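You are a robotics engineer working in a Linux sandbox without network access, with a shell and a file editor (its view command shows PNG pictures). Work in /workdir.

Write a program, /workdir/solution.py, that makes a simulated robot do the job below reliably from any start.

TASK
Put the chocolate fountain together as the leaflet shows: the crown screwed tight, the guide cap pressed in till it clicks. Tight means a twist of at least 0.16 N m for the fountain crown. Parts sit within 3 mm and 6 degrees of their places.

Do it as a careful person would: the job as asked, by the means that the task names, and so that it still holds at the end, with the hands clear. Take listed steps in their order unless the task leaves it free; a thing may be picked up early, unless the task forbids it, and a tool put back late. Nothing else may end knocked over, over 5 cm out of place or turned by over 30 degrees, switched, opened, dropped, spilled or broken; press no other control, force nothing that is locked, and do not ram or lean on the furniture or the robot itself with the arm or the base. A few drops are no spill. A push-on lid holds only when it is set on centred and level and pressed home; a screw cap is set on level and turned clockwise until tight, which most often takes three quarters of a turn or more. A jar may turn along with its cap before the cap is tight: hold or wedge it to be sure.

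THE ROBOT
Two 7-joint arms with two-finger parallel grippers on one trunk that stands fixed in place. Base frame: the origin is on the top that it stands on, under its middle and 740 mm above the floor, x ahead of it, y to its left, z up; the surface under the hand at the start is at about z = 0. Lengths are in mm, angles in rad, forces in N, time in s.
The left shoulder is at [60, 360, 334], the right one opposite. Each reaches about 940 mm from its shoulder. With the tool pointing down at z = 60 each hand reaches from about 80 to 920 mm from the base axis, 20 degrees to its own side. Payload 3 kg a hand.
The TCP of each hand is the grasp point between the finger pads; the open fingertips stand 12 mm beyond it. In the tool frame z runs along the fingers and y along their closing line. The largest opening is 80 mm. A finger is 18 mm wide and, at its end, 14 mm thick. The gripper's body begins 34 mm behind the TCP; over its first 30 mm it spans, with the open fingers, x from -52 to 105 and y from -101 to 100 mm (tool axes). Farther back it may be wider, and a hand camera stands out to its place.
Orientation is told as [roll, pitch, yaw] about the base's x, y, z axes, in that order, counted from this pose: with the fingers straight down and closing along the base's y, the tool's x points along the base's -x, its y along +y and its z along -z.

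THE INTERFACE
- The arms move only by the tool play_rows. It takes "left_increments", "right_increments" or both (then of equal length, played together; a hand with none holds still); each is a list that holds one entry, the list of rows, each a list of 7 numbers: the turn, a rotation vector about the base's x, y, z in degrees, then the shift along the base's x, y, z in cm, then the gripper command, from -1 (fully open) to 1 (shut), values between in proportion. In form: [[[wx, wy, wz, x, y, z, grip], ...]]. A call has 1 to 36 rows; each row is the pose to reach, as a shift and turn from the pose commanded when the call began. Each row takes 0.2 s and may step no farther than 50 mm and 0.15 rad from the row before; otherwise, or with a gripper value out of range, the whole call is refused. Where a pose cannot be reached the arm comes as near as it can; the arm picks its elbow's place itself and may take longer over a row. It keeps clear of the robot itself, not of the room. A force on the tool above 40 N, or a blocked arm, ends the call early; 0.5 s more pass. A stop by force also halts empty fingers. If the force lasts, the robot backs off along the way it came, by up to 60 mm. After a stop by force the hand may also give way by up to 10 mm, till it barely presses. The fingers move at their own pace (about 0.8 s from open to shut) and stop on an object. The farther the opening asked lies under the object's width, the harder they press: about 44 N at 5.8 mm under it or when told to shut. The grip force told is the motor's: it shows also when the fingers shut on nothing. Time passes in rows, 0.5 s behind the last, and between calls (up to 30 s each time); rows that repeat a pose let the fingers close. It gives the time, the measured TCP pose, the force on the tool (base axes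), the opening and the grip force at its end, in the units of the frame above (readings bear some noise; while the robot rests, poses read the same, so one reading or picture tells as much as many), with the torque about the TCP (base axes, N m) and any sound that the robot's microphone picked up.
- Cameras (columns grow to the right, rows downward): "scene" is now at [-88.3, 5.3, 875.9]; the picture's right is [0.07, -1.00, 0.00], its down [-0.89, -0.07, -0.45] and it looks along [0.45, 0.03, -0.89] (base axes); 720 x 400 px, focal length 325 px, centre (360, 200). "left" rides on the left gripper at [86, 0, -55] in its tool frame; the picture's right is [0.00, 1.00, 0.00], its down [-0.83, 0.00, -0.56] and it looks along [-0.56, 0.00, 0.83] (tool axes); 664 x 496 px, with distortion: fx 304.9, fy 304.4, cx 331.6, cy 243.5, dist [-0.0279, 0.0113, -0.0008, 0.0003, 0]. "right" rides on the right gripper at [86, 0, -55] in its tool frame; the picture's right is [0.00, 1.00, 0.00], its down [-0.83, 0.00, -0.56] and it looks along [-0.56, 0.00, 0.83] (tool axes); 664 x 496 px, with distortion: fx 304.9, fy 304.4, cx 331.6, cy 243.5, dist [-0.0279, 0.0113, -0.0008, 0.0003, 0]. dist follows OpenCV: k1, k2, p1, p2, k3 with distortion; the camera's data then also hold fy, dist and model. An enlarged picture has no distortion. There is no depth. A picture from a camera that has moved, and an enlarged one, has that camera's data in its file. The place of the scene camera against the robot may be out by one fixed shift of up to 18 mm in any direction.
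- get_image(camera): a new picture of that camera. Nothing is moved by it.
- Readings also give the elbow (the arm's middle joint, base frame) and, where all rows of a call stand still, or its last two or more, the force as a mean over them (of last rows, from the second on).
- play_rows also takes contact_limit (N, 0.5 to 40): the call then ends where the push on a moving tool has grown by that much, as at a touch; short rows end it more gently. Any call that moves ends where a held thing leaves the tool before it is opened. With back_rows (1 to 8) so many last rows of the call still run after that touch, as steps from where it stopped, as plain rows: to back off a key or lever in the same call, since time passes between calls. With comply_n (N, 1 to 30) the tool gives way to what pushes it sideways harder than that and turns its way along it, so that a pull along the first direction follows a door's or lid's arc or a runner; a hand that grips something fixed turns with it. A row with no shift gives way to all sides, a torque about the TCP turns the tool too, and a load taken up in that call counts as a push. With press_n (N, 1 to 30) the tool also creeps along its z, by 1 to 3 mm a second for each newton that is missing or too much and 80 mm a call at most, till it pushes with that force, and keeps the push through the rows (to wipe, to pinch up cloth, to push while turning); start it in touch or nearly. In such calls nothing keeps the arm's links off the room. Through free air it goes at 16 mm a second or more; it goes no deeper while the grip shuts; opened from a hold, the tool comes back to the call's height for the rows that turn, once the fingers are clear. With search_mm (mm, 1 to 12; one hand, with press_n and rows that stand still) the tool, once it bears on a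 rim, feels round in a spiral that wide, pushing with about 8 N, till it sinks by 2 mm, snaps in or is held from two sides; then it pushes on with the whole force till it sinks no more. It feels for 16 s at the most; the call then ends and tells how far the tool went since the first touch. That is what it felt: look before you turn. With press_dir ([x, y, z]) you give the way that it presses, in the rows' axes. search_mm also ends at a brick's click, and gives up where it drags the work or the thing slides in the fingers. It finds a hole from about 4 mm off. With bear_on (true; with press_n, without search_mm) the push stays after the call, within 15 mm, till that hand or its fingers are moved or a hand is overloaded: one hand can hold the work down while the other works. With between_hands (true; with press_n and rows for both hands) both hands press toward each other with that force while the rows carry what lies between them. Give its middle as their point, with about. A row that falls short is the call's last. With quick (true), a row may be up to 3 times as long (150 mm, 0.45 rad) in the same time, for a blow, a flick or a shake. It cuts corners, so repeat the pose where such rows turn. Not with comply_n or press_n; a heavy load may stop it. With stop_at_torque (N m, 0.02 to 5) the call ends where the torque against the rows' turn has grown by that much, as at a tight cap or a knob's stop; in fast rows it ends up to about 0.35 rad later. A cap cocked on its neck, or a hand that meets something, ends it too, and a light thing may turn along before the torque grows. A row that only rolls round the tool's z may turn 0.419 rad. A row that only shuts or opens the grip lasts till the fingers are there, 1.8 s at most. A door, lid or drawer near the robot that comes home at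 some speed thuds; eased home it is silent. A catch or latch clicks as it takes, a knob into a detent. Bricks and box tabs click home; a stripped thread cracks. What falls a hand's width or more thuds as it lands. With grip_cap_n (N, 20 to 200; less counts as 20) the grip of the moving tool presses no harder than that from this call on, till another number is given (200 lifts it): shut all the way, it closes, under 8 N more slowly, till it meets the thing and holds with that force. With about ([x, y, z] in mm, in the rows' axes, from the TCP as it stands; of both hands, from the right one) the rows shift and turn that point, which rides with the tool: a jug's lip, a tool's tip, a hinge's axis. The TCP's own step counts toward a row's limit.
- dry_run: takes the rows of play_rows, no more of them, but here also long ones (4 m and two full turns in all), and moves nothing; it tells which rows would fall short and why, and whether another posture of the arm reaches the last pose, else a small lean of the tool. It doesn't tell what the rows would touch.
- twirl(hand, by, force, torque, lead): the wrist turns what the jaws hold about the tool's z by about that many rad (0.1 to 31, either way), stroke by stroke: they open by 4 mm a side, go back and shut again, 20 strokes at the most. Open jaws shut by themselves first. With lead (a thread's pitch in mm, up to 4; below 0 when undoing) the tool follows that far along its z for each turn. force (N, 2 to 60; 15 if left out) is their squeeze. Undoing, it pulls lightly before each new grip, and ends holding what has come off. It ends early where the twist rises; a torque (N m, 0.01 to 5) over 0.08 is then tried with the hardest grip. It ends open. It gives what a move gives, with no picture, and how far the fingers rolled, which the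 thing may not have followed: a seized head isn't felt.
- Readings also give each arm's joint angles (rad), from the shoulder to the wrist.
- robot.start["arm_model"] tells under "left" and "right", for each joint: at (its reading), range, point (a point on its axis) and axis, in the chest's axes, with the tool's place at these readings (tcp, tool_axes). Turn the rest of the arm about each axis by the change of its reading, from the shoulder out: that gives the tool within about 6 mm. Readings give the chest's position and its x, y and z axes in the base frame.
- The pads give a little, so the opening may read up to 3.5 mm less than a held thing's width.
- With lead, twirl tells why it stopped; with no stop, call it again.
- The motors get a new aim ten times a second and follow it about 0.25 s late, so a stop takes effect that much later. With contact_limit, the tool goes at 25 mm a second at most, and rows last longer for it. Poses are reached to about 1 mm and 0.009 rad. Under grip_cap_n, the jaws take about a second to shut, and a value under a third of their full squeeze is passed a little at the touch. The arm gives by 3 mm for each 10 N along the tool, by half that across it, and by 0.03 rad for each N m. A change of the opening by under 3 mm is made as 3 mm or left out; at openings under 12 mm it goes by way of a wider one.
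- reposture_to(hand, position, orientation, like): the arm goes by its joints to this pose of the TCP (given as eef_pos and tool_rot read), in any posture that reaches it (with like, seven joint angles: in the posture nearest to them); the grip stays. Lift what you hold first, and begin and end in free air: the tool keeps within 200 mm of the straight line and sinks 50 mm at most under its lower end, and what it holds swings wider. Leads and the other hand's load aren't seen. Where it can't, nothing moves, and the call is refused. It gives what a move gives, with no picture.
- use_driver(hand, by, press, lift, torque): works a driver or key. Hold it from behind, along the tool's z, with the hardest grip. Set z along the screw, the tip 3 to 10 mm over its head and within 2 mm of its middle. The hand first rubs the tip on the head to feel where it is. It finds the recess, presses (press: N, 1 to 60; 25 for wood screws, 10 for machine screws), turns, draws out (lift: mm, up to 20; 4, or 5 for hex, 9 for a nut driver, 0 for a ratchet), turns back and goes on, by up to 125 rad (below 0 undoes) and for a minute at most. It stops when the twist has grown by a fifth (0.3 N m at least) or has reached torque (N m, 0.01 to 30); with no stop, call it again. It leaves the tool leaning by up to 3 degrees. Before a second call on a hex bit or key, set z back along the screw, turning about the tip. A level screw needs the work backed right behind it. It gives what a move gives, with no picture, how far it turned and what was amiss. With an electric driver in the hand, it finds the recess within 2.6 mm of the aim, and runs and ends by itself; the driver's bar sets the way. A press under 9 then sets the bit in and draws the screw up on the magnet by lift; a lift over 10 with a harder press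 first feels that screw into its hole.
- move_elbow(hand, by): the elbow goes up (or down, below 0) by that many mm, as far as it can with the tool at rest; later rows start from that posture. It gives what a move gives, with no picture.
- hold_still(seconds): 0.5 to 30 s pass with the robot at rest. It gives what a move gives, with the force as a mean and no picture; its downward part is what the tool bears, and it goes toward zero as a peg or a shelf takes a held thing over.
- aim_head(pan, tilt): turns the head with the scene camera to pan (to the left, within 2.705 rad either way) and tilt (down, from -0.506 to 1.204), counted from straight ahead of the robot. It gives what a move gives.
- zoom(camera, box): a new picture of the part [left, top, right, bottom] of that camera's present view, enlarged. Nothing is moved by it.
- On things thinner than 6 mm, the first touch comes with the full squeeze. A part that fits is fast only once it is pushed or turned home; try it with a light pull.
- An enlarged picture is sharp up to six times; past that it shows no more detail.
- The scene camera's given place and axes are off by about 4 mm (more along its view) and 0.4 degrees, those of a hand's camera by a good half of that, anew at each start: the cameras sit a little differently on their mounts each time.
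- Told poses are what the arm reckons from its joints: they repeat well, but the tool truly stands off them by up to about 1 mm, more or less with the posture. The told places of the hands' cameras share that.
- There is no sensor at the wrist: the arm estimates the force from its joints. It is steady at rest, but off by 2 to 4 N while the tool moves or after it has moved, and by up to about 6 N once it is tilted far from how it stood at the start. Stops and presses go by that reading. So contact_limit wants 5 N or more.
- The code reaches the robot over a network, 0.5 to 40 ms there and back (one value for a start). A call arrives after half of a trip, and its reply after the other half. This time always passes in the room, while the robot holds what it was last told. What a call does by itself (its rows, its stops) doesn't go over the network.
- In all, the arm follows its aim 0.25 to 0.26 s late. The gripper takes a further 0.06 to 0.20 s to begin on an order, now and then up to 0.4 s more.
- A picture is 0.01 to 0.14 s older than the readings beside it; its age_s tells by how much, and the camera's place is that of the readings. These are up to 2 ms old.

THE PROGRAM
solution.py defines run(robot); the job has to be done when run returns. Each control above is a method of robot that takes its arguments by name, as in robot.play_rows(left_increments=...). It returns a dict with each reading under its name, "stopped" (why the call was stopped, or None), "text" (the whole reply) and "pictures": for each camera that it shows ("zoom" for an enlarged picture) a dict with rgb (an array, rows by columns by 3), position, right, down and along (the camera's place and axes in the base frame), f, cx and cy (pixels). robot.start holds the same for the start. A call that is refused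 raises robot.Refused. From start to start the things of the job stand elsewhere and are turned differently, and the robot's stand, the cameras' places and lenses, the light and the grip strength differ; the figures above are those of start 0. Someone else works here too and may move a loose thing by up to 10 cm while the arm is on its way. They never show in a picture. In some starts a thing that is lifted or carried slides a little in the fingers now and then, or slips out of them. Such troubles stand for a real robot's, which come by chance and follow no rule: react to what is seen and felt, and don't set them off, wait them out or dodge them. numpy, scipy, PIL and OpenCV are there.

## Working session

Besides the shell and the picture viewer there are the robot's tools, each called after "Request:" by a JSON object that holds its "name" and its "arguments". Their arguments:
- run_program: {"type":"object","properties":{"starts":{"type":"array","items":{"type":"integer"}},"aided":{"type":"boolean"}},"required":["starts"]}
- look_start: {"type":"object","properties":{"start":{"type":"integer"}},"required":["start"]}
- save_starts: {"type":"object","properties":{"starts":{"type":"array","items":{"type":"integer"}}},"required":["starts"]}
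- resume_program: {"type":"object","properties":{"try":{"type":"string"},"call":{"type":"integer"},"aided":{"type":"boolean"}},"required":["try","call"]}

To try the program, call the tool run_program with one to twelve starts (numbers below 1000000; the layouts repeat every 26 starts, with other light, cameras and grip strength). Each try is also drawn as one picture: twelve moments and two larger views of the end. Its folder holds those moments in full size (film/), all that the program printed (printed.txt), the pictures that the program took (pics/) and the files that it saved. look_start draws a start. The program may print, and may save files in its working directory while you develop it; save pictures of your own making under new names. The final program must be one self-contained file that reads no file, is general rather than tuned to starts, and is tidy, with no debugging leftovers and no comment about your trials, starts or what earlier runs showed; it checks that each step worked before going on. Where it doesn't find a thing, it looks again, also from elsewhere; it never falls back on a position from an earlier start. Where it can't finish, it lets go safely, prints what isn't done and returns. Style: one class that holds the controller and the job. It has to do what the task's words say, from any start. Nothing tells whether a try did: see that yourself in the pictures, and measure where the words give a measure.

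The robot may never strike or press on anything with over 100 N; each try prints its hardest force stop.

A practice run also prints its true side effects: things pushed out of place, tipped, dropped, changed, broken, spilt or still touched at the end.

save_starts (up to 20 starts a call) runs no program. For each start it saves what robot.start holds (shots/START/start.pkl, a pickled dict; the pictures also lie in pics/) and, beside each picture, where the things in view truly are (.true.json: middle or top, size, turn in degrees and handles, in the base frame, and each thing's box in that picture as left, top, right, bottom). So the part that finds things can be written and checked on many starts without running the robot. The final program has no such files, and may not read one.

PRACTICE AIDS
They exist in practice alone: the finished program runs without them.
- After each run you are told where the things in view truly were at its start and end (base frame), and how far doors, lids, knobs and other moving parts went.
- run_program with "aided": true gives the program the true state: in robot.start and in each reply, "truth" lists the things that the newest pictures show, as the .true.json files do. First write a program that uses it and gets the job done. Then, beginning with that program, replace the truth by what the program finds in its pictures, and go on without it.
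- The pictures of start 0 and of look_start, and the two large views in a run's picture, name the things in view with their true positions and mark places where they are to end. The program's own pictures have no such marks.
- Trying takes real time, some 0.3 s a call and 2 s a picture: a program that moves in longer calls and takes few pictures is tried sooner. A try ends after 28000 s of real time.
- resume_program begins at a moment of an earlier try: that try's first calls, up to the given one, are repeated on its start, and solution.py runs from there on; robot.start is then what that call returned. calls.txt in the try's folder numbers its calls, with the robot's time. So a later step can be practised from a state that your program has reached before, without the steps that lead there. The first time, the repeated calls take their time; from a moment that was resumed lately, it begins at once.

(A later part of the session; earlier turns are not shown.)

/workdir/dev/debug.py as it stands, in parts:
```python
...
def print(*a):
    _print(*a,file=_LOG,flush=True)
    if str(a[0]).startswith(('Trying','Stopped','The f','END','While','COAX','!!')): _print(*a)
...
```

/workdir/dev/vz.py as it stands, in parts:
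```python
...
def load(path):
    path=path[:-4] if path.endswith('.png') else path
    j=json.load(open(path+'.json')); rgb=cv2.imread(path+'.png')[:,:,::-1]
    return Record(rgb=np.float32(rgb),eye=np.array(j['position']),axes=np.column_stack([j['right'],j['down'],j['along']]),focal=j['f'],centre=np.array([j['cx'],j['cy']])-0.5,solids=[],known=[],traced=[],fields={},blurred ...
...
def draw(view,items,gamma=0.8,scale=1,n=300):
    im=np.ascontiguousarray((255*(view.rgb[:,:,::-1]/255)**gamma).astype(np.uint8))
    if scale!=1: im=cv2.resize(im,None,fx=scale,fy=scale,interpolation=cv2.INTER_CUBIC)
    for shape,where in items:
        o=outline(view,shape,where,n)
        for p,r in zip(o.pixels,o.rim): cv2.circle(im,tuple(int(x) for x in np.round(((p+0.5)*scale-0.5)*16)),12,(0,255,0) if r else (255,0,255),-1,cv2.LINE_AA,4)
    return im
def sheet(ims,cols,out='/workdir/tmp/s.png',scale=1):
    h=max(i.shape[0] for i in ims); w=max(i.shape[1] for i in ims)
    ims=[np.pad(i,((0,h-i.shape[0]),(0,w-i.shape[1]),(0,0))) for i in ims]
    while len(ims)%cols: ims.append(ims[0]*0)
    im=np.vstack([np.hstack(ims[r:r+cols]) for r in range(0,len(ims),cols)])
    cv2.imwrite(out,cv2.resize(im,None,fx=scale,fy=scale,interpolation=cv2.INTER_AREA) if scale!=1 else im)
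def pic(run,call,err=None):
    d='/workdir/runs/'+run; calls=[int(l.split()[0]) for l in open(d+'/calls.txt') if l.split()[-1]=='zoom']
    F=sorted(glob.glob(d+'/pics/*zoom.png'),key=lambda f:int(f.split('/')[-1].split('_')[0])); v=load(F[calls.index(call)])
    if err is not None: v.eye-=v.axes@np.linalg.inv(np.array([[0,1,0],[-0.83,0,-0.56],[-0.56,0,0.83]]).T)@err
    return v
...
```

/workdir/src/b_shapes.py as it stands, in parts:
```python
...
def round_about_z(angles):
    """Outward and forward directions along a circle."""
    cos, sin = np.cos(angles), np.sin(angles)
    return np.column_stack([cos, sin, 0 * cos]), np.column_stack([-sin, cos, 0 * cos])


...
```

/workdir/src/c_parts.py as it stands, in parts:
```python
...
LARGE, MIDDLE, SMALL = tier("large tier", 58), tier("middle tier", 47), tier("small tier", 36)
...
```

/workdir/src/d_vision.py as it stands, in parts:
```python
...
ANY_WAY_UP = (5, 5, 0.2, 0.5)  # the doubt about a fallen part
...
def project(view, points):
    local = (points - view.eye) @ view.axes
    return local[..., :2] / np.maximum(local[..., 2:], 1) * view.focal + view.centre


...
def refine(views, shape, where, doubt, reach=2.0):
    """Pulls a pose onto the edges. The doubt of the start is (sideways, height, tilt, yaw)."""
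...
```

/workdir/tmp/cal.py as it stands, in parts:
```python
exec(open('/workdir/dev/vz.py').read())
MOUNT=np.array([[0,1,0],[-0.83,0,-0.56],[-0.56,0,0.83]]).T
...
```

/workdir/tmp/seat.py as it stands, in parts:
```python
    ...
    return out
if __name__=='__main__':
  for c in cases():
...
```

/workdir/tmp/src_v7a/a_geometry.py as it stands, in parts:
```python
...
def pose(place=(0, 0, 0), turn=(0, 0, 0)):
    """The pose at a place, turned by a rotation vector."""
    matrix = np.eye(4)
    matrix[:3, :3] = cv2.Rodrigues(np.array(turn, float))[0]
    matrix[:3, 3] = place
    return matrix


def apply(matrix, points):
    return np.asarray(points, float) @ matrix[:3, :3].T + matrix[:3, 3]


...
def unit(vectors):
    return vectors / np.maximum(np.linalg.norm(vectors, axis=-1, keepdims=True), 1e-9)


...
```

```bash
cd /workdir; for r in 043_start262 043_start264 043_start270 043_start271; do echo == $r; grep -n -i "lens\|examine\|attitude" runs/$r/log.txt | head -30; done; cat dev/debug.py | head -80
```

```text
== 043_start262
5:lens error right [-0.69 -2.65 0.89]
16:lens error left [-0.07 -3.16 -2.73]
24:!! examine True at [500 127 39] -> #47 t152 middle tier [492.7 114.6 49.3] tilt 130.9 yaw -65.0 m[0.67]  ERR [-0.9 -1.5 0.8] tilt 131.0
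30:!! examine True at [500 126 38] -> #58 t188 middle tier [492.7 114.9 49.0] tilt 131.1 yaw -65.0 m[0.62]  ERR [-0.9 -1.2 0.5] tilt 131.0
62:!! examine True at [587 82 35] -> #104 t290 small tier [586.1 83.2 12.1] tilt 0.2 yaw 0.0 m[0.85]  ERR [-0.8 0.2 -0.4] tilt 0.0
73:!! examine True at [629 116 18] -> #122 t357 small tier [632.5 119.0 12.1] tilt 0.1 yaw -0.0 m[0.83]  ERR [-0.6 0.0 -0.4] tilt 0.0
83:!! examine False at [569 79 32] -> #140 t407 small tier [568.3 78.6 48.1] tilt 179.9 yaw 0.0 m[0.55]  ERR [-0.7 -0.5 0.6] tilt 180.0
88:!! examine False at [568 79 32] -> #154 t469 small tier [568.2 78.6 48.0] tilt 180.0 yaw 0.0 m[0.53]  ERR [-0.8 -0.4 0.5] tilt 180.0
90:!! examine False at [682 -208 38] -> #159 t506 small tier [712.3 -198.0 26.0] tilt 123.0 yaw -180.0 m[0.50]  ERR [128.6 -277.0 -13.5] tilt 180.0
92:!! examine False at [499 45 118] -> #165 t527 small tier [481.1 23.0 71.9] tilt 115.9 yaw -55.3 m[0.32]  ERR [-78.2 -43.7 34.3] tilt 180.0
98:!! examine False at [569 78 31] -> #178 t593 small tier [568.1 78.6 47.9] tilt 179.5 yaw 0.0 m[0.52]  ERR [-0.8 -0.2 0.4] tilt 180.0
100:!! examine False at [330 -358 24] -> #182 t619 small tier [310.6 -363.2 25.1] tilt 119.8 yaw -87.3 m[0.28]  ERR [-246.4 -432.9 -13.6] tilt 180.0
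102:!! examine False at [428 43 128] -> #188 t642 small tier [404.5 71.8 149.3] tilt 121.7 yaw 180.0 m[0.44]  ERR [-149.6 -7.3 110.1] tilt 180.0
106:!! examine False at [569 78 31] -> #196 t671 small tier [568.1 78.7 48.1] tilt 179.4 yaw 0.0 m[0.55]  ERR [-0.8 -0.4 0.7] tilt 180.0
111:!! examine False at [568 78 32] -> #210 t735 small tier [568.7 78.6 48.8] tilt 179.3 yaw -0.0 m[0.57]  ERR [-0.1 -0.3 1.3] tilt 180.0
113:!! examine False at [693 46 38] -> #214 t765 small tier [666.7 36.7 40.2] tilt 114.7 yaw -180.0 m[0.41]  ERR [113.6 -42.3 2.9] tilt 180.0
117:!! examine False at [569 78 31] -> #228 t831 small tier [568.5 78.8 48.2] tilt 179.6 yaw -0.0 m[0.55]  ERR [-0.5 -0.3 0.7] tilt 180.0
119:!! examine False at [334 -367 23] -> #232 t858 small tier [307.9 -368.9 14.1] tilt 119.4 yaw -86.6 m[0.28]  ERR [-249.2 -438.3 -24.5] tilt 180.0
== 043_start264
5:lens error right [0.91 1.69 -0.13]
18:!! examine True at [542 -269 38] -> #38 t109 middle tier [531.0 -261.3 48.7] tilt 131.8 yaw 113.5 m[0.66]  ERR [-1.0 -0.4 0.1] tilt 131.0
26:!! examine True at [542 -270 39] -> #51 t144 middle tier [530.8 -261.1 49.4] tilt 131.0 yaw 113.1 m[0.69]  ERR [-1.2 -0.4 0.9] tilt 131.0
52:!! examine False at [500 137 37] -> #93 t241 small tier [484.8 141.8 44.0] tilt 117.0 yaw 127.5 m[0.56]  ERR [-0.1 0.0 0.0] tilt 118.0
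54:!! examine False at [342 42 51] -> #97 t264 small tier [325.0 58.4 23.4] tilt 115.5 yaw -180.0 m[0.45]  ERR [-159.2 -79.7 -20.1] tilt 118.0
56:!! examine False at [542 -75 127] -> #103 t285 small tier [527.3 -59.7 69.3] tilt 141.7 yaw 99.2 m[0.52]  ERR [35.5 -204.8 19.6] tilt 118.0
62:lens error left [1.63 1.19 1.25]
65:!! examine False at [687 -217 38] -> #123 t369 small tier [715.6 -208.7 22.7] tilt 121.8 yaw 180.0 m[0.38]  ERR [200.7 -346.7 -22.5] tilt 118.0
67:!! examine False at [657 140 38] -> #128 t402 small tier [649.9 153.4 49.3] tilt 93.5 yaw 94.5 m[0.25]  ERR [167.3 14.1 12.2] tilt 118.0
69:!! examine False at [549 -16 125] -> #134 t420 small tier [567.9 -12.6 149.6] tilt 122.5 yaw 180.0 m[0.46]  ERR [53.2 -150.5 104.2] tilt 118.0
74:!! examine False at [500 136 37] -> #146 t478 small tier [484.8 141.4 45.3] tilt 119.2 yaw 129.4 m[0.53]  ERR [-0.4 -0.3 0.7] tilt 118.0
77:!! examine False at [326 36 37] -> #152 t514 small tier [327.3 37.0 40.5] tilt 115.3 yaw -180.0 m[0.58]  ERR [-156.9 -101.1 -2.9] tilt 118.0
79:!! examine False at [447 23 125] -> #158 t538 small tier [410.6 30.7 113.1] tilt 118.3 yaw 180.0 m[0.41]  ERR [-74.0 -107.4 68.7] tilt 118.0
83:!! examine False at [500 139 38] -> #166 t567 small tier [484.8 141.6 45.0] tilt 119.3 yaw 129.3 m[0.53]  ERR [-0.4 -0.3 0.4] tilt 118.0
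85:!! examine False at [701 9 24] -> #170 t588 small tier [709.5 -4.0 37.0] tilt 119.1 yaw 180.0 m[0.49]  ERR [194.2 -141.9 -7.5] tilt 118.0
87:!! examine False at [553 -45 117] -> #176 t607 small tier [538.1 -23.7 70.4] tilt 151.7 yaw 141.7 m[0.39]  ERR [45.7 -165.0 18.9] tilt 118.0
90:!! examine False at [684 -213 38] -> #189 t665 small tier [714.6 -207.0 23.6] tilt 122.1 yaw 180.0 m[0.36]  ERR [199.7 -345.0 -21.7] tilt 118.0
92:!! examine False at [659 -397 40] -> #193 t696 small tier [687.6 -406.3 35.7] tilt 123.2 yaw 179.0 m[0.20]  ERR [173.1 -546.4 -9.9] tilt 118.0
96:!! examine False at [500 136 37] -> #206 t758 small tier [484.9 141.5 44.9] tilt 119.3 yaw 129.5 m[0.54]  ERR [-0.3 -0.2 0.4] tilt 118.0
98:!! examine False at [305 193 40] -> #211 t792 small tier [339.9 180.0 33.1] tilt 117.7 yaw 180.0 m[0.32]  ERR [-175.6 42.0 -11.0] tilt 118.0
101:!! examine False at [443 -105 127] -> #219 t822 small tier [418.3 -114.3 136.4] tilt 117.1 yaw 180.0 m[0.40]  ERR [-66.1 -252.3 92.4] tilt 118.0
105:!! examine False at [500 137 37] -> #227 t851 small tier [485.1 141.6 43.8] tilt 116.5 yaw 127.0 m[0.54]  ERR [0.2 -0.2 -0.0] tilt 118.0
107:!! examine False at [343 99 50] -> #231 t874 small tier [324.4 92.2 21.3] tilt 116.1 yaw -180.0 m[0.42]  ERR [-159.9 -45.9 -22.4] tilt 118.0
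111:!! examine False at [657 147 39] -> #244 t926 small tier [649.9 128.6 46.9] tilt 53.4 yaw -6.3 m[0.33]  ERR [163.9 -9.5 21.3] tilt 118.0
113:!! examine False at [687 -215 37] -> #249 t960 small tier [658.5 -218.2 17.3] tilt 107.8 yaw -179.9 m[0.40]  ERR [175.1 -356.2 -24.1] tilt 118.0
117:!! examine False at [500 136 37] -> #262 t1016 small tier [484.8 141.4 44.9] tilt 119.3 yaw 129.5 m[0.54]  ERR [-0.4 -0.4 0.3] tilt 118.0
119:!! examine False at [325 -104 37] -> #266 t1039 small tier [327.6 -109.3 43.2] tilt 114.8 yaw -180.0 m[0.49]  ERR [-156.5 -247.4 -0.1] tilt 118.0
121:!! examine False at [447 23 126] -> #272 t1058 small tier [411.7 32.8 114.8] tilt 118.3 yaw 180.0 m[0.40]  ERR [-72.9 -105.2 70.5] tilt 118.0
125:!! examine False at [501 139 39] -> #280 t1085 small tier [484.8 141.6 45.1] tilt 119.3 yaw 129.5 m[0.53]  ERR [-0.3 -0.1 0.5] tilt 118.0
127:!! examine False at [701 9 24] -> #284 t1106 small tier [674.4 23.5 41.7] tilt 116.4 yaw 180.0 m[0.46]  ERR [190.0 -114.6 -2.1] tilt 118.0
== 043_start270
5:lens error right [-2.86 -1.84 1.42]
20:!! examine True at [512 -357 39] -> #38 t109 middle tier [501.3 -348.8 48.7] tilt 131.6 yaw 112.7 m[0.73]  ERR [-0.3 0.3 0.0] tilt 131.0
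26:!! examine True at [511 -357 38] -> #50 t142 middle tier [501.3 -348.6 48.8] tilt 131.6 yaw 112.7 m[0.70]  ERR [-0.3 0.5 0.1] tilt 131.0
59:!! examine False at [543 -302 31] -> #94 t240 small tier [543.3 -302.0 48.1] tilt 179.6 yaw -0.0 m[0.60]  ERR [0.4 0.0 0.6] tilt 180.0
61:!! examine False at [649 -317 37] -> #98 t264 small tier [647.3 -338.1 42.9] tilt 95.3 yaw 178.5 m[0.47]  ERR [121.7 -36.2 11.2] tilt 180.0
68:!! examine True at [542 -302 32] -> #112 t335 small tier [543.2 -301.7 48.3] tilt 179.5 yaw 0.0 m[0.62]  ERR [0.3 0.2 0.8] tilt 180.0
73:!! examine True at [543 -302 31] -> #122 t363 small tier [543.2 -301.7 48.2] tilt 179.7 yaw 0.0 m[0.60]  ERR [0.3 0.3 0.7] tilt 180.0
101:lens error left [-1.32 -1.73 0.85]
110:!! examine True at [567 122 31] -> #171 t493 large tier [567.2 121.7 48.2] tilt 179.9 yaw 0.0 m[0.84]  ERR [-0.8 0.7 0.7] tilt 180.0
115:!! examine True at [567 122 31] -> #181 t518 large tier [567.3 121.7 48.2] tilt 180.0 yaw 0.0 m[0.84]  ERR [-0.7 0.7 0.7] tilt 180.0
== 043_start271
5:lens error right [-0.57 1.92 0.55]
16:!! examine False at [681 55 38] -> #38 t109 middle tier [711.3 63.1 49.9] tilt 68.3 yaw 5.9 m[0.34]  ERR [153.1 -21.4 19.4] tilt 131.0
21:lens error left [1.91 -0.13 0.30]
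22:!! examine False at [682 166 36] -> #49 t161 middle tier [673.5 163.9 51.8] tilt 117.9 yaw 142.8 m[0.20]  ERR [147.0 79.5 6.6] tilt 131.0
27:!! examine True at [541 86 39] -> #65 t223 middle tier [533.0 95.8 49.1] tilt 131.6 yaw 79.3 m[0.78]  ERR [-0.9 1.6 0.5] tilt 131.0
30:!! examine True at [541 86 38] -> #72 t243 middle tier [532.9 95.8 49.2] tilt 131.7 yaw 79.4 m[0.77]  ERR [-1.0 1.6 0.5] tilt 131.0
67:!! examine False at [572 0 31] -> #122 t352 small tier [570.9 0.1 48.3] tilt 179.6 yaw 0.0 m[0.56]  ERR [-0.0 1.1 0.8] tilt 180.0
69:!! examine False at [372 132 50] -> #126 t373 small tier [364.1 136.4 38.0] tilt 109.7 yaw 180.0 m[0.33]  ERR [-190.4 137.5 2.1] tilt 180.0
73:!! examine False at [571 -1 32] -> #140 t433 small tier [570.8 0.2 48.3] tilt 179.9 yaw -0.0 m[0.57]  ERR [-0.2 1.2 0.8] tilt 180.0
75:!! examine False at [661 87 40] -> #144 t461 small tier [686.1 82.4 31.2] tilt 117.4 yaw -126.8 m[0.28]  ERR [100.3 78.7 -6.8] tilt 180.0
80:!! examine False at [572 1 31] -> #160 t530 small tier [570.9 0.0 48.2] tilt 179.8 yaw -0.0 m[0.56]  ERR [-0.0 1.0 0.7] tilt 180.0
82:!! examine False at [370 126 50] -> #164 t553 small tier [339.1 107.1 38.8] tilt 121.7 yaw -91.4 m[0.16]  ERR [-219.4 116.3 -0.4] tilt 180.0
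86:!! examine False at [571 -0 31] -> #178 t613 small tier [570.8 0.1 48.1] tilt 179.3 yaw -120.1 m[0.55]  ERR [0.0 1.3 0.6] tilt 180.0
88:!! examine False at [663 85 38] -> #182 t639 small tier [662.4 97.5 44.2] tilt 104.8 yaw 179.9 m[0.43]  ERR [108.3 98.6 9.7] tilt 180.0
95:!! examine True at [570 -2 27] -> #201 t700 small tier [570.7 0.3 48.4] tilt 179.3 yaw -0.0 m[0.58]  ERR [-0.1 1.2 0.9] tilt 180.0
123:!! examine True at [473 262 31] -> #244 t808 large tier [473.3 261.6 47.8] tilt 179.8 yaw 0.0 m[0.79]  ERR [0.4 1.6 0.3] tilt 180.0
132:!! examine True at [473 261 31] -> #258 t843 large tier [473.1 261.6 48.1] tilt 179.8 yaw -0.0 m[0.88]  ERR [0.1 1.6 0.6] tilt 180.0


import time as _time, json as _json
_Base=FountainBuilder
_print=print; _LOG=open('log.txt','w')
def print(*a):
    _print(*a,file=_LOG,flush=True)
    if str(a[0]).startswith(('Trying','Stopped','The f','END','While','COAX','!!')): _print(*a)
def _f(v,n=1): return '['+' '.join(('%.'+str(n)+'f')%x for x in v)+']'
class FountainBuilder(_Base):
    def __init__(s,robot):
        s.n=0; s.T={}; s.t0=_time.time(); s.views=[]; s.fits=[]
        _Base.__init__(s,robot)
    def call(s,name,**k):
        r=_Base.call(s,name,**k); s.n+=1
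        if name=='play_rows' and r[s.arm.name+'_elbow'][2]<400: print('   LOW ELBOW #%d'%s.n,s.arm.name,r[s.arm.name+'_elbow'],r[s.arm.name+'_eef_pos'])
        if 'short' in r['text'] and name!='dry_run': print('   SHORT #%d'%s.n,[l[:200] for l in r['text'].split('\n') if 'short' in l])
        if r.get('stopped') and 'grew' not in r['stopped'] and 'as much as was asked' not in r['stopped'] or 'thud' in r['text']: print('!! #%d'%s.n,(r['stopped'] or 'thud')[:160])
        if name=='play_rows' and (abs(r[s.arm.name+'_joint angles'][2])>1.5 or r[s.arm.name+'_joint angles'][5]<0.1): print('   JOINTS #%d'%s.n,_f(r[s.arm.name+'_joint angles']),'elbow',r[s.arm.name+'_elbow'],'tool',r[s.arm.name+'_eef_pos'],_f(s.tool()[:3,2],2))
        if name=='reposture_to': print('   REPOSTURE #%d'%s.n,s.arm.name,r[s.arm.name+'_joint angles'])
        if r.get('truth'):
            s.lastT=r['truth']
        extra=[l for l in r['text'].split('\n') if l.startswith('heard')]
        if name=='play_rows' and (r['stopped'] or extra or ('press_n' in k and len(list(k.values())[0][0])>6)):
            h=s.arm.name; print('   #%d'%s.n,{a:b for a,b in k.items() if 'incr' not in a},'pos',r[h+'_eef_pos'],'F',r[h+'_force'],'T',r[h+'_wrist_torque'],'gap',r[h+'_finger_gap'],('touch' if 'as much as was asked' in (r['stopped'] or '') else (r['stopped'] or '')[:200]),extra)
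        return r
    def look(s,*a,**k):
        v=_Base.look(s,*a,**k); v.n=s.n; s.views.append(v); s.views=s.views[-4:]; return v
    def vs(s,tag,shape,where,height=None):
        key=shape.name.split()[-1] if 'tier' not in shape.name else shape.name
        if key=='fountain': key='base'; shape=BASE
        c=apply(where,Z*shape.height/2); out='%s #%d t%.0f %s %s tilt %.1f yaw %.1f m%s'%(tag,s.n,s.readings['time'],key,_f(where[:3,3]),np.degrees(angle(where[:3,2],Z)),np.degrees(heading(where[:3,0])),_f(_M[-1:],2))
        L=[t for t in getattr(s,'lastT',[]) if key in t['name']]
        if L:
            t=min(L,key=lambda t:np.linalg.norm(c-t['centre'])); out+='  ERR %s tilt %.1f'%(_f(c-t['centre']),t['tilt'])
            if shape is BASE: out+=' TOP %s'%[_f((apply(where,Z*(t['centre'][2]-12))-t['centre'])[:2]) for t in s.lastT if 'tube' in t['name'] and np.linalg.norm((c-t['centre'])[:2])<30]
            if shape.keyed: out+=' yaw %.1f'%wrap(np.degrees(heading(where[:3,0]))-t['yaw']-(180 if shape.flight else 0),360 if shape.flight else 90)
        print(out)
    def take_stock(s,views,places,enough):
        _Base.take_stock(s,views,places,enough)
        print('stock #%d'%s.n,' '.join('%s%s%s'%(t.shape.name.split()[0 if 'tier' in t.shape.name else -1][:4],_f(t.pose[:2,3],0) if t.pose is not None else '',('' if t.seen else '?')+('T%.0f'%np.degrees(angle(t.pose[:3,2],Z)) if t.pose is not None and t.pose[2,2]<0.998 else '')) for t in [s.fountain]+s.parts),'real %.0f'%(_time.time()-s.t0))
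    def examine(s,part,guess,enough):
        r=_Base.examine(s,part,guess,enough); s.vs('!! examine %s at %s ->'%(r,_f(middle(part.shape,guess),0)),part.shape,_A[-1]); return r
    def in_the_way(s,part):
        r=_Base.in_the_way(s,part); print('!! in the way of',part.shape.name,':',r.shape.name); return r
    def set_aside(s):
        print('!! set aside #%d'%s.n,s.held.shape.name,'lean %.2f'%angle(s.hold[:3,2],-Z)); _Base.set_aside(s)
    def reaches(s,arm,tool):
        r=_Base.reaches(s,arm,tool); print('   reaches',arm.name,_f(tool[:3,3],0),_f(tool[:3,2],2),'roll %.1f'%roll_of(arm,tool),r); return r
    def inspect(s,thing,*a,**k):
        try: return _Base.inspect(s,thing,*a,**k)
        finally: s.vs('inspect',thing.shape,thing.pose)
    def inspect_hold(s):
        before=s.hold; n=len(_M)
        try: return _Base.inspect_hold(s)
        finally: print('   matches',_f(_M[n:],2)); _M.append(max(_M[n:]+[0])); s.vs('hold',s.held.shape,s.tool()@s.hold); print('    in hand',_f(s.hold[:3,3]),'was',_f(before[:3,3]),'axis',_f(np.degrees(s.hold[:2,2])),'gap',s.gap())
    def inspect_top(s,located):
        n=len(_M)
        try: return _Base.inspect_top(s,located)
        finally: print('   matches',_f(_M[n:],2)); _M.append(_M[n] if len(_M)>n else 0); s.vs('top',s.fountain.shape,s.fountain.pose)
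    def inspect_seat(s,part):
        try: _Base.inspect_seat(s,part)
        finally:
            s.vs('seat %.1f'%s.rise(part),part.shape,part.pose)
            y={t['name']:t['yaw'] for t in getattr(s,'lastT',[])}
            if 'fountain crown' in y and 'riser tube' in y and part.shape is CROWN: print('   crown rel yaw %.0f'%((y['fountain crown']-y['riser tube'])%360))
    def calibrate(s):
        _Base.calibrate(s); print('lens error',s.arm.name,_f(s.arm.lens_error,2))
    def plan_grasp(s,part,arms):
        p=_Base.plan_grasp(s,part,arms); h,t=p.arm,p.tool
        if len(arms)==1: print('grasp',h.name,'cost %.1f'%p.cost,'tool tilt %.2f'%angle(t[:3,2],-Z),'roll %.1f'%roll_of(h,t),'lean %.2f'%angle(-t[:3,2],part.pose[:3,2]),'room %.0f'%s.room(h,t,part.width+18,part),'strain %.1f'%strain(h,t),'elbow',s.readings[h.name+'_elbow'],'q',_f(s.readings[h.name+'_joint angles'],1))
        return p
    def wring(s,*a,**k):
        r=_Base.wring(s,*a,**k); print('   wring',_f(a),k,'->',_f(r)); return r
    def coax(s,goal):
        print('COAX at %.1f above goal'%(s.height_of(s.tool())-s.height_of(goal))); r=_Base.coax(s,goal); print('   left %.1f'%r); return r
    def release(s,up):
        print('release #%d at %.1f over seat'%(s.n,s.height_of(s.tool()@s.hold)-s.held.seat),'tilt %.2f'%angle((s.tool()@s.hold)[:3,2],Z),'F',s.readings[s.arm.name+'_force']); _Base.release(s,up)
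    def run(s):
        try: _Base.run(s)
```

```bash
cd /workdir; export OMP_NUM_THREADS=1; cat > tmp/und.py <<'EOF'
exec(open('/workdir/dev/vz.py').read())
E={'262r':[-0.69,-2.65,0.89],'262l':[-0.07,-3.16,-2.73],'264r':[0.91,1.69,-0.13],'264l':[1.63,1.19,1.25],'270r':[-2.86,-1.84,1.42],'270l':[-1.32,-1.73,0.85],'271r':[-0.57,1.92,0.55],'271l':[1.91,-0.13,0.30]}
def pair(s,n):
    out=[]
    for c in (n-2,n):
        d='/workdir/runs/043_start%d'%s
        calls=[int(l.split()[0]) for l in open(d+'/calls.txt') if l.split()[-1]=='zoom']
        F=sorted(glob.glob(d+'/pics/*zoom.png'),key=lambda f:int(f.split('/')[-1].split('_')[0]))
        c=max(k for k in calls if k<=c) if c==n else max(k for k in calls if k<n)
        j=json.load(open(F[calls.index(c)][:-4]+'.json'))
        out.append((c,j.get('camera'),list(j.keys())))
    return out
if __name__=='__main__':
    print(pair(262,140))
    ims=[]
    for s,n in ((262,140),(264,93),(270,112),(270,38),(270,171)):
        for c,_,_ in pair(s,n):
            v=pic('043_start%d'%s,c); ims.append(draw(v,[],gamma=1))
    sheet(ims[:6],2,'/workdir/tmp/s.png'); sheet(ims[6:],2,'/workdir/tmp/s2.png')
EOF
python3 tmp/und.py
```

```text
[(138, None, ['position', 'right', 'down', 'along', 'f', 'cx', 'cy', 'age_s']), (140, None, ['position', 'right', 'down', 'along', 'f', 'cx', 'cy', 'age_s'])]
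```

View /workdir/tmp/s.png

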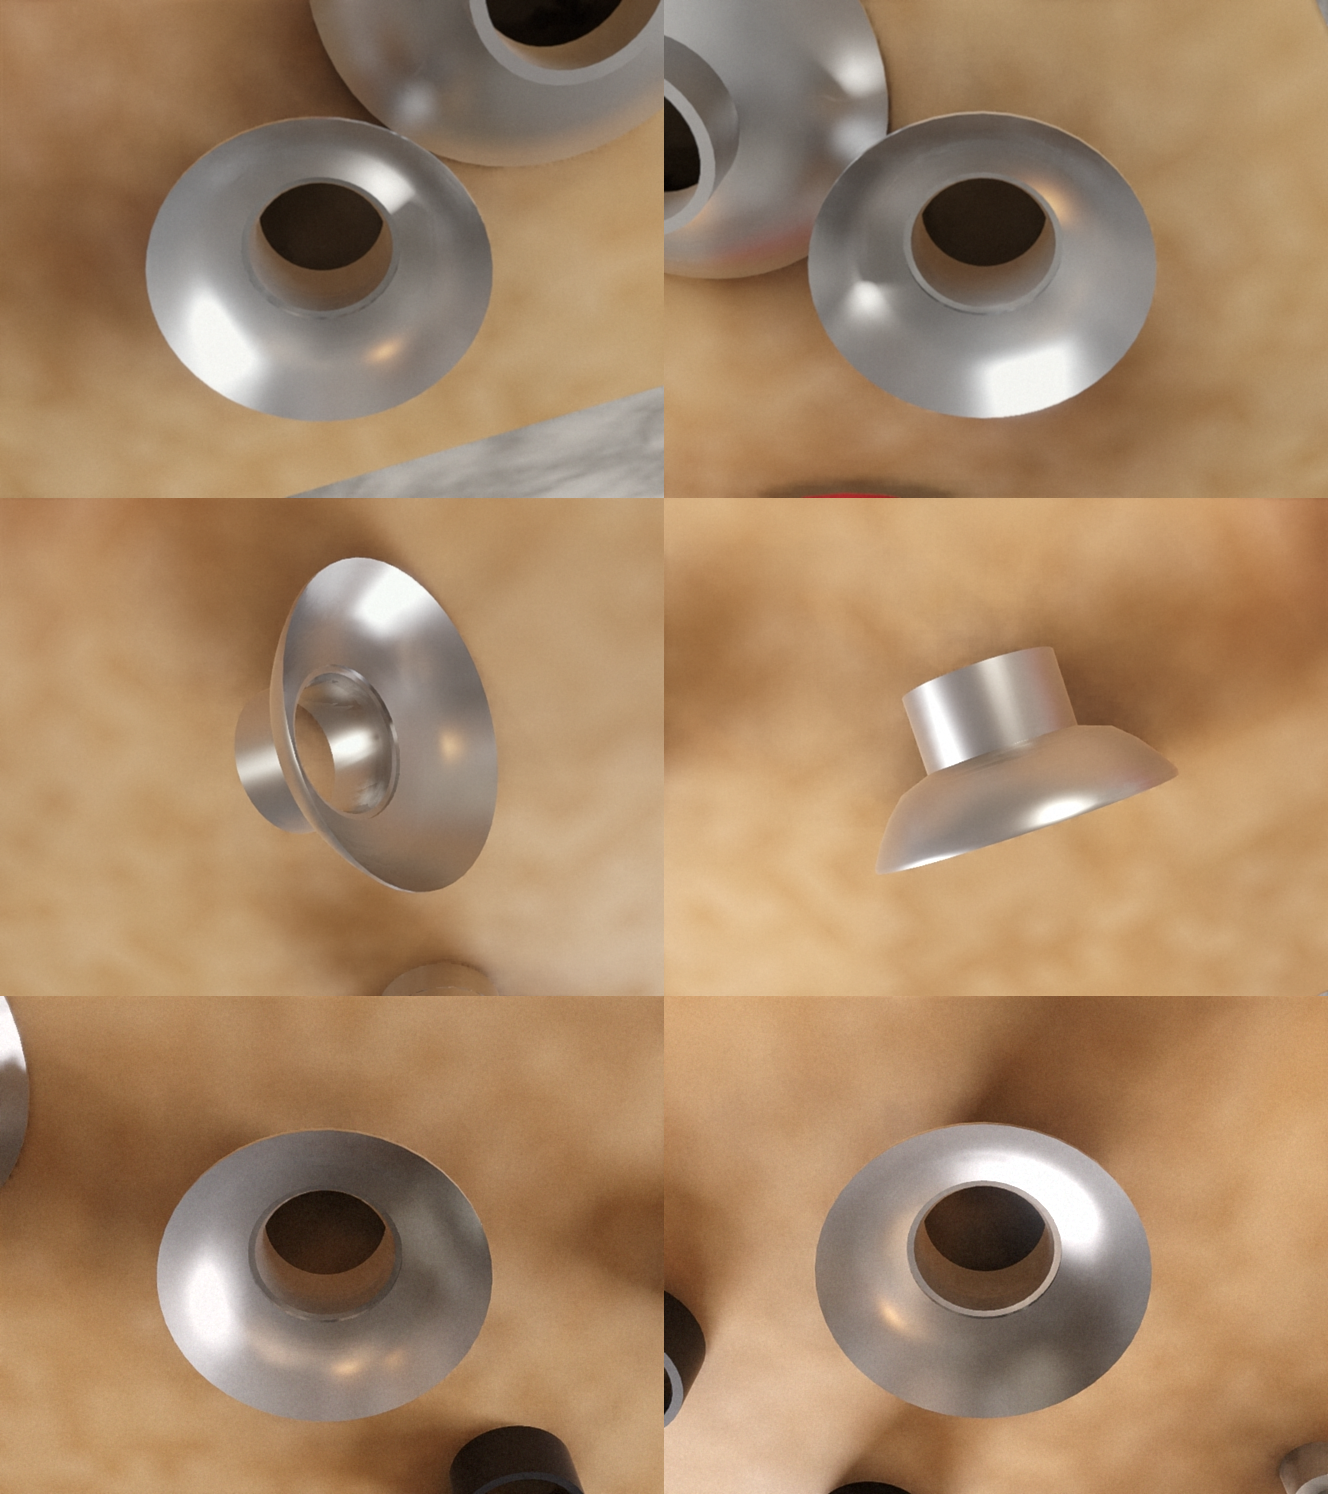

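View /workdir/tmp/s2.png

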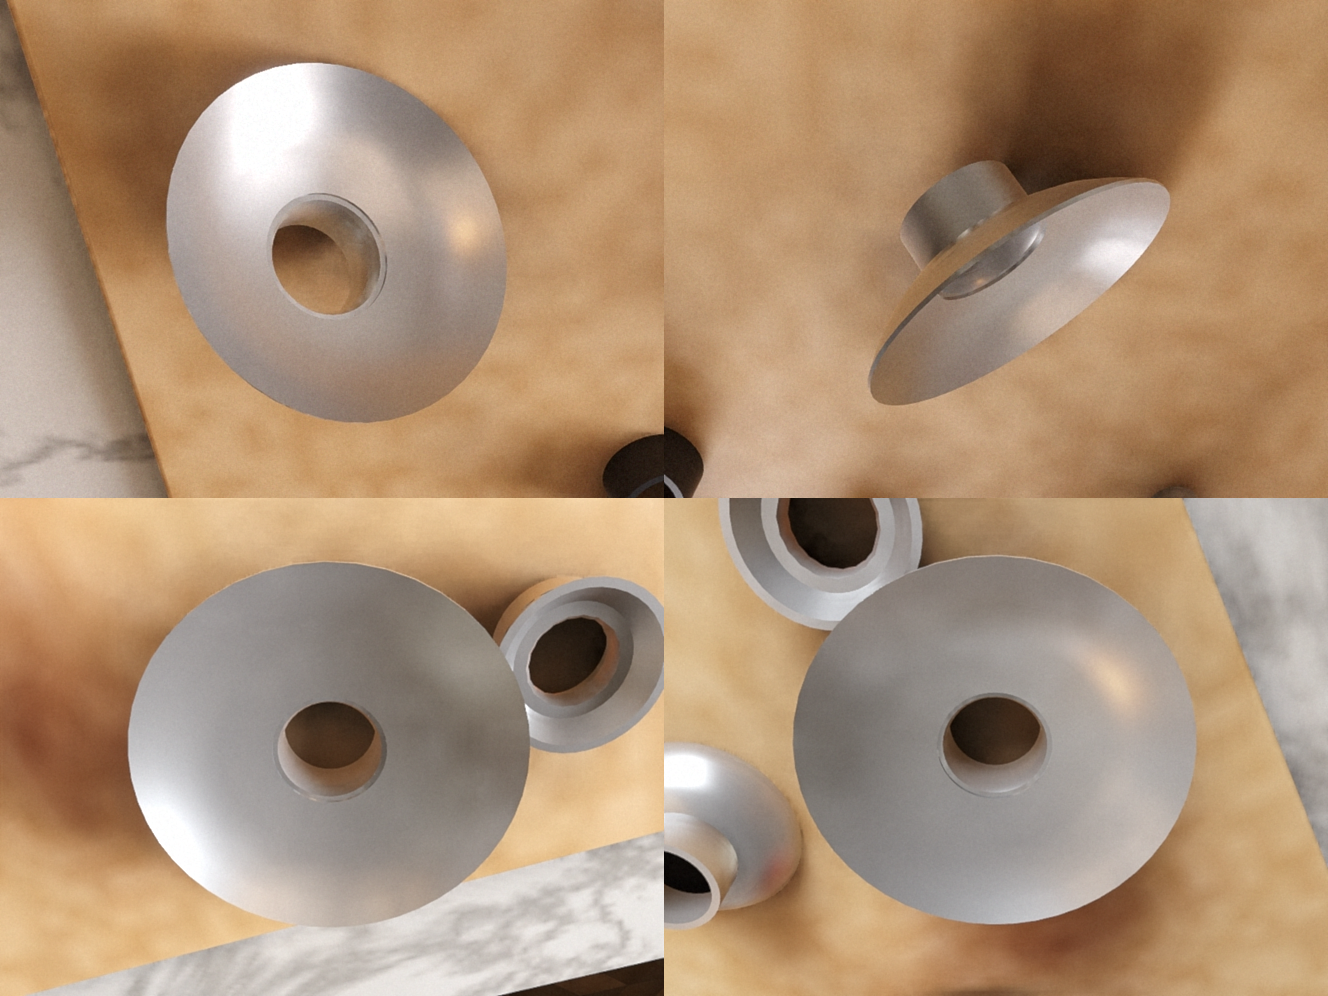

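```bash
cd /workdir; export OMP_NUM_THREADS=1; cat > tmp/und2.py <<'EOF'
__name__='x'
exec(open('/workdir/tmp/und.py').read())
def views(s,n):
    best=None
    return [pic('043_start%d'%s,c) for c,_,_ in pair(s,n)]
def fixed(s,n,h):
    return [pic('043_start%d'%s,c,np.array(E['%d%s'%(s,h)])) for c,_,_ in pair(s,n)]
def P(place,tilt,yaw=0):
    return place,tilt,yaw
CASES=[(262,140,SMALL,[568.3,78.6,48.1]),(262,154,SMALL,[568.2,78.6,48]),(270,112,SMALL,[543.2,-301.7,48.3]),(271,122,SMALL,[570.9,0.1,48.3]),(270,171,LARGE,[567.2,121.7,48.2]),(271,258,LARGE,[473.1,261.6,48.1])]
out=[];ims=[]
for s,n,shape,pl in CASES:
    fits=[]
    for h in 'rl':
        V=fixed(s,n,h); f=refine(V,shape,pose(pl,X*np.pi),ANY_WAY_UP); fits.append((f.match,h,V,f))
    m,h,V,f=max(fits,key=lambda t:t[0]); print(s,n,h,[round(t[0],2) for t in fits],f.pose[:3,3].round(1))
    out.append((s,n,h,shape,V,f.pose))
    ims+= [draw(v,[(shape,f.pose)],gamma=1,n=500) for v in V]
sheet(ims[:2]+ims[4:6]+ims[8:10],2)
# profile energy: for circles (r,z) the mean aligned edge strength on visible halves
import pickle
def circle_score(V,where,r,z):
    tot=[]
    for v in V:
        a=np.linspace(0,2*np.pi,200,endpoint=False); o,fw=round_about_z(a)
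        p=apply(where,r*o+z*Z); px=project(v,p); t=unit(project(v,apply(where,r*o+z*Z+0.1*fw))-px); nrm=t[:,::-1]*(1,-1)
        if 'b' not in v.blurred: v.blurred['b']=cv2.GaussianBlur(v.rgb,(0,0),0.7)
        c=[cv2.remap(v.blurred['b'],np.float32(px+k*nrm)[None],None,cv2.INTER_LINEAR)[0] for k in (-0.7,0.7)]
        g=np.linalg.norm(c[0]-c[1],axis=1); tot.append(np.mean(g**2/(g**2+25)))
    return np.mean(tot)
R=np.arange(13,21,0.1); Zs=np.arange(11,22,0.2)
maps=[]
for s,n,h,shape,V,w in out:
    M=np.array([[circle_score(V,w,r,z) for r in R] for z in Zs]); maps.append(M)
    from scipy.ndimage import maximum_filter
    pk=np.argwhere((M==maximum_filter(M,5))&(M>0.3)); print(s,n,shape.name,sorted([(round(M[i,j],2),round(R[j],1),round(Zs[i],1)) for i,j in pk],reverse=True)[:5])
im=np.hstack([cv2.resize(np.uint8(np.clip(M*300,0,255)),None,fx=3,fy=6,interpolation=cv2.INTER_NEAREST) for M in maps]); cv2.imwrite('/workdir/tmp/s2.png',im)
EOF
python3 tmp/und2.py
```

```text
262 140 l [np.float64(0.37), np.float64(0.55)] [568.3  78.5  48.1]
262 154 l [np.float64(0.36), np.float64(0.53)] [568.2  78.6  48. ]
270 112 r [np.float64(0.62), np.float64(0.52)] [ 543.2 -301.7   48.2]
271 122 l [np.float64(0.24), np.float64(0.56)] [5.709e+02 1.000e-01 4.830e+01]
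270 171 l [np.float64(0.56), np.float64(0.84)] [567.2 121.7  48.2]
271 258 l [np.float64(0.35), np.float64(0.88)] [473.  261.6  48.1]
262 140 small tier [(np.float32(0.9), np.float64(16.2), np.float64(18.0)), (np.float32(0.68), np.float64(18.0), np.float64(17.0)), (np.float32(0.68), np.float64(16.9), np.float64(19.8)), (np.float32(0.67), np.float64(16.6), np.float64(16.0)), (np.float32(0.66), np.float64(17.0), np.float64(15.4))]
262 154 small tier [(np.float32(0.9), np.float64(16.2), np.float64(18.0)), (np.float32(0.71), np.float64(16.7), np.float64(16.2)), (np.float32(0.68), np.float64(17.9), np.float64(17.0)), (np.float32(0.67), np.float64(16.8), np.float64(19.8)), (np.float32(0.66), np.float64(17.7), np.float64(17.8))]
270 112 small tier [(np.float32(0.93), np.float64(16.2), np.float64(18.0)), (np.float32(0.87), np.float64(17.9), np.float64(17.2)), (np.float32(0.75), np.float64(16.9), np.float64(15.6)), (np.float32(0.64), np.float64(14.9), np.float64(21.4)), (np.float32(0.6), np.float64(15.2), np.float64(20.2))]
271 122 small tier [(np.float32(0.96), np.float64(16.3), np.float64(18.2)), (np.float32(0.84), np.float64(17.9), np.float64(17.0)), (np.float32(0.76), np.float64(17.7), np.float64(17.8)), (np.float32(0.7), np.float64(16.7), np.float64(16.0)), (np.float32(0.69), np.float64(17.1), np.float64(15.2))]
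270 171 large tier [(np.float32(0.93), np.float64(16.2), np.float64(18.0)), (np.float32(0.78), np.float64(16.9), np.float64(15.0)), (np.float32(0.77), np.float64(16.5), np.float64(15.8)), (np.float32(0.74), np.float64(17.8), np.float64(18.2)), (np.float32(0.7), np.float64(14.7), np.float64(21.8))]
271 258 large tier [(np.float32(0.91), np.float64(16.1), np.float64(17.6)), (np.float32(0.84), np.float64(17.9), np.float64(16.6)), (np.float32(0.77), np.float64(16.9), np.float64(14.6)), (np.float32(0.76), np.float64(16.7), np.float64(15.4)), (np.float32(0.71), np.float64(16.9), np.float64(19.6))]
```

View /workdir/tmp/s.png

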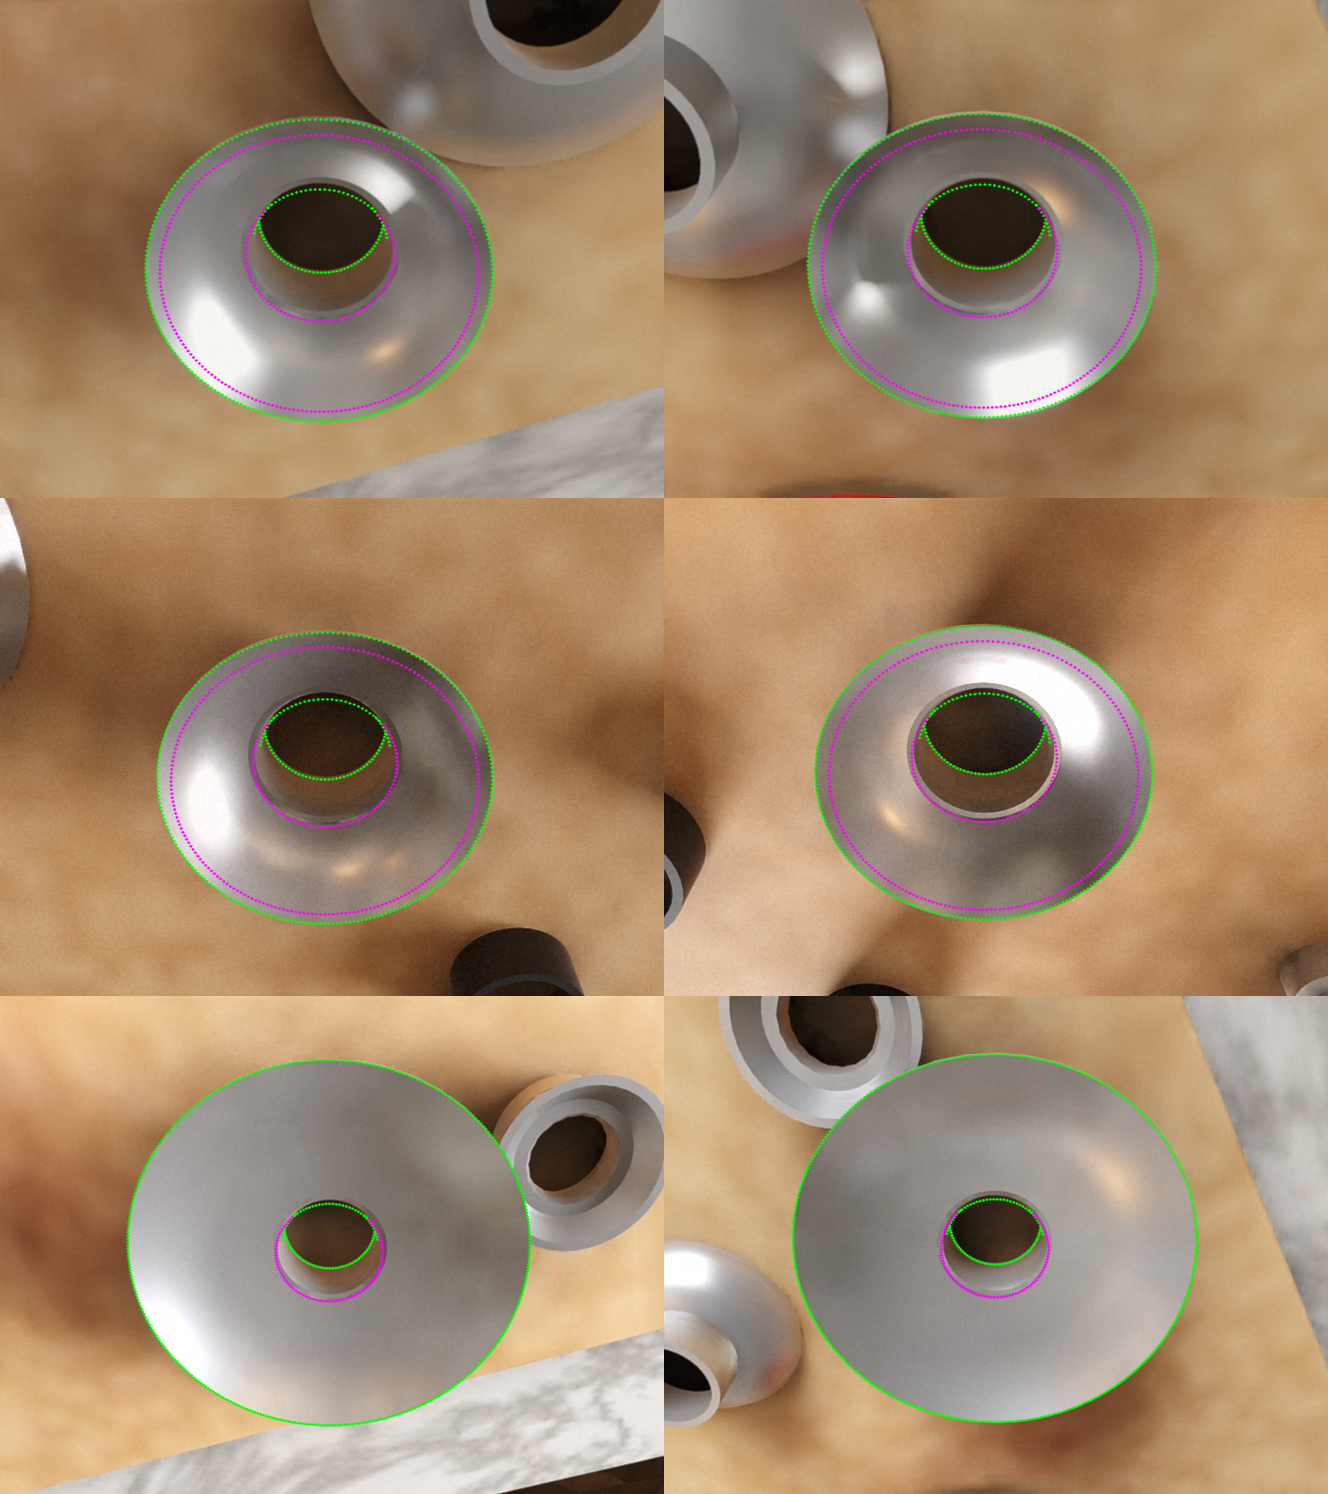

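```bash
cd /workdir; export OMP_NUM_THREADS=1; grep -n "tier" runs/041_start216/log.txt | grep -E "inspect|seat|hold" | head -30; grep "lens error" runs/041*/log.txt; ls runs/041_start216/pics | head -5; ls runs/041_start216/pics | wc -l
```

```text
54:inspect #115 t236 large tier [434.7 306.8 12.3] tilt 0.0 yaw 0.0 m[0.88]  ERR [0.7 -0.2 -0.2] tilt 0.0
59:hold #122 t246 large tier [539.4 10.4 240.0] tilt 0.2 yaw -38.7 m[0.86]  ERR [1.4 -0.6 0.5] tilt 0.0
62:seat 0.9 #131 t259 large tier [475.1 -49.6 99.9] tilt 0.2 yaw -38.7 m[0.90]  ERR [1.2 -0.6 1.4] tilt 0.0
74:inspect #156 t297 middle tier [432.0 137.6 12.1] tilt 0.0 yaw -0.0 m[0.86]  ERR [1.0 0.6 -0.4] tilt 0.0
80:inspect #166 t315 middle tier [433.0 137.2 12.0] tilt 0.0 yaw -0.0 m[0.87]  ERR [1.0 0.2 -0.5] tilt 0.0
85:hold #173 t324 middle tier [545.7 -25.2 238.8] tilt 0.4 yaw -24.7 m[0.86]  ERR [0.8 -0.4 -0.7] tilt 1.0
88:seat 0.4 #180 t334 middle tier [474.5 -49.2 137.4] tilt 0.3 yaw -24.7 m[0.88]  ERR [0.4 -0.2 0.9] tilt 0.0
100:inspect #202 t369 small tier [644.4 79.1 12.2] tilt 0.0 yaw 0.0 m[0.84]  ERR [0.4 0.1 -0.3] tilt 0.0
105:hold #209 t378 small tier [518.6 -95.7 240.3] tilt 0.2 yaw 6.3 m[0.74]  ERR [0.6 0.3 -0.2] tilt 0.0
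110:seat 2.4 #219 t394 small tier [474.9 -49.5 177.4] tilt 0.2 yaw 6.3 m[0.79]  ERR [1.0 -0.5 -0.1] tilt 0.0
115:seat 0.3 #236 t424 small tier [473.9 -48.5 175.3] tilt 0.1 yaw 6.3 m[0.81]  ERR [0.9 0.5 0.8] tilt 0.0
runs/041_start211/log.txt:lens error right [-0.95 0.24 1.12]
runs/041_start211/log.txt:lens error left [4.93 1.78 -6.82]
runs/041_start216/log.txt:lens error right [2.27 0.81 1.17]
runs/041_start216/log.txt:lens error left [-1.97 0.75 2.52]
runs/041_start219/log.txt:lens error right [2.05 -0.58 -2.62]
runs/041_start219/log.txt:lens error left [-1.50 -1.41 -0.12]
runs/041_start249/log.txt:lens error right [-0.88 1.68 -0.54]
runs/041_start249/log.txt:lens error left [1.62 0.60 -0.41]
000_left.json
000_left.png
000_right.json
000_right.png
000_scene.json
162
```

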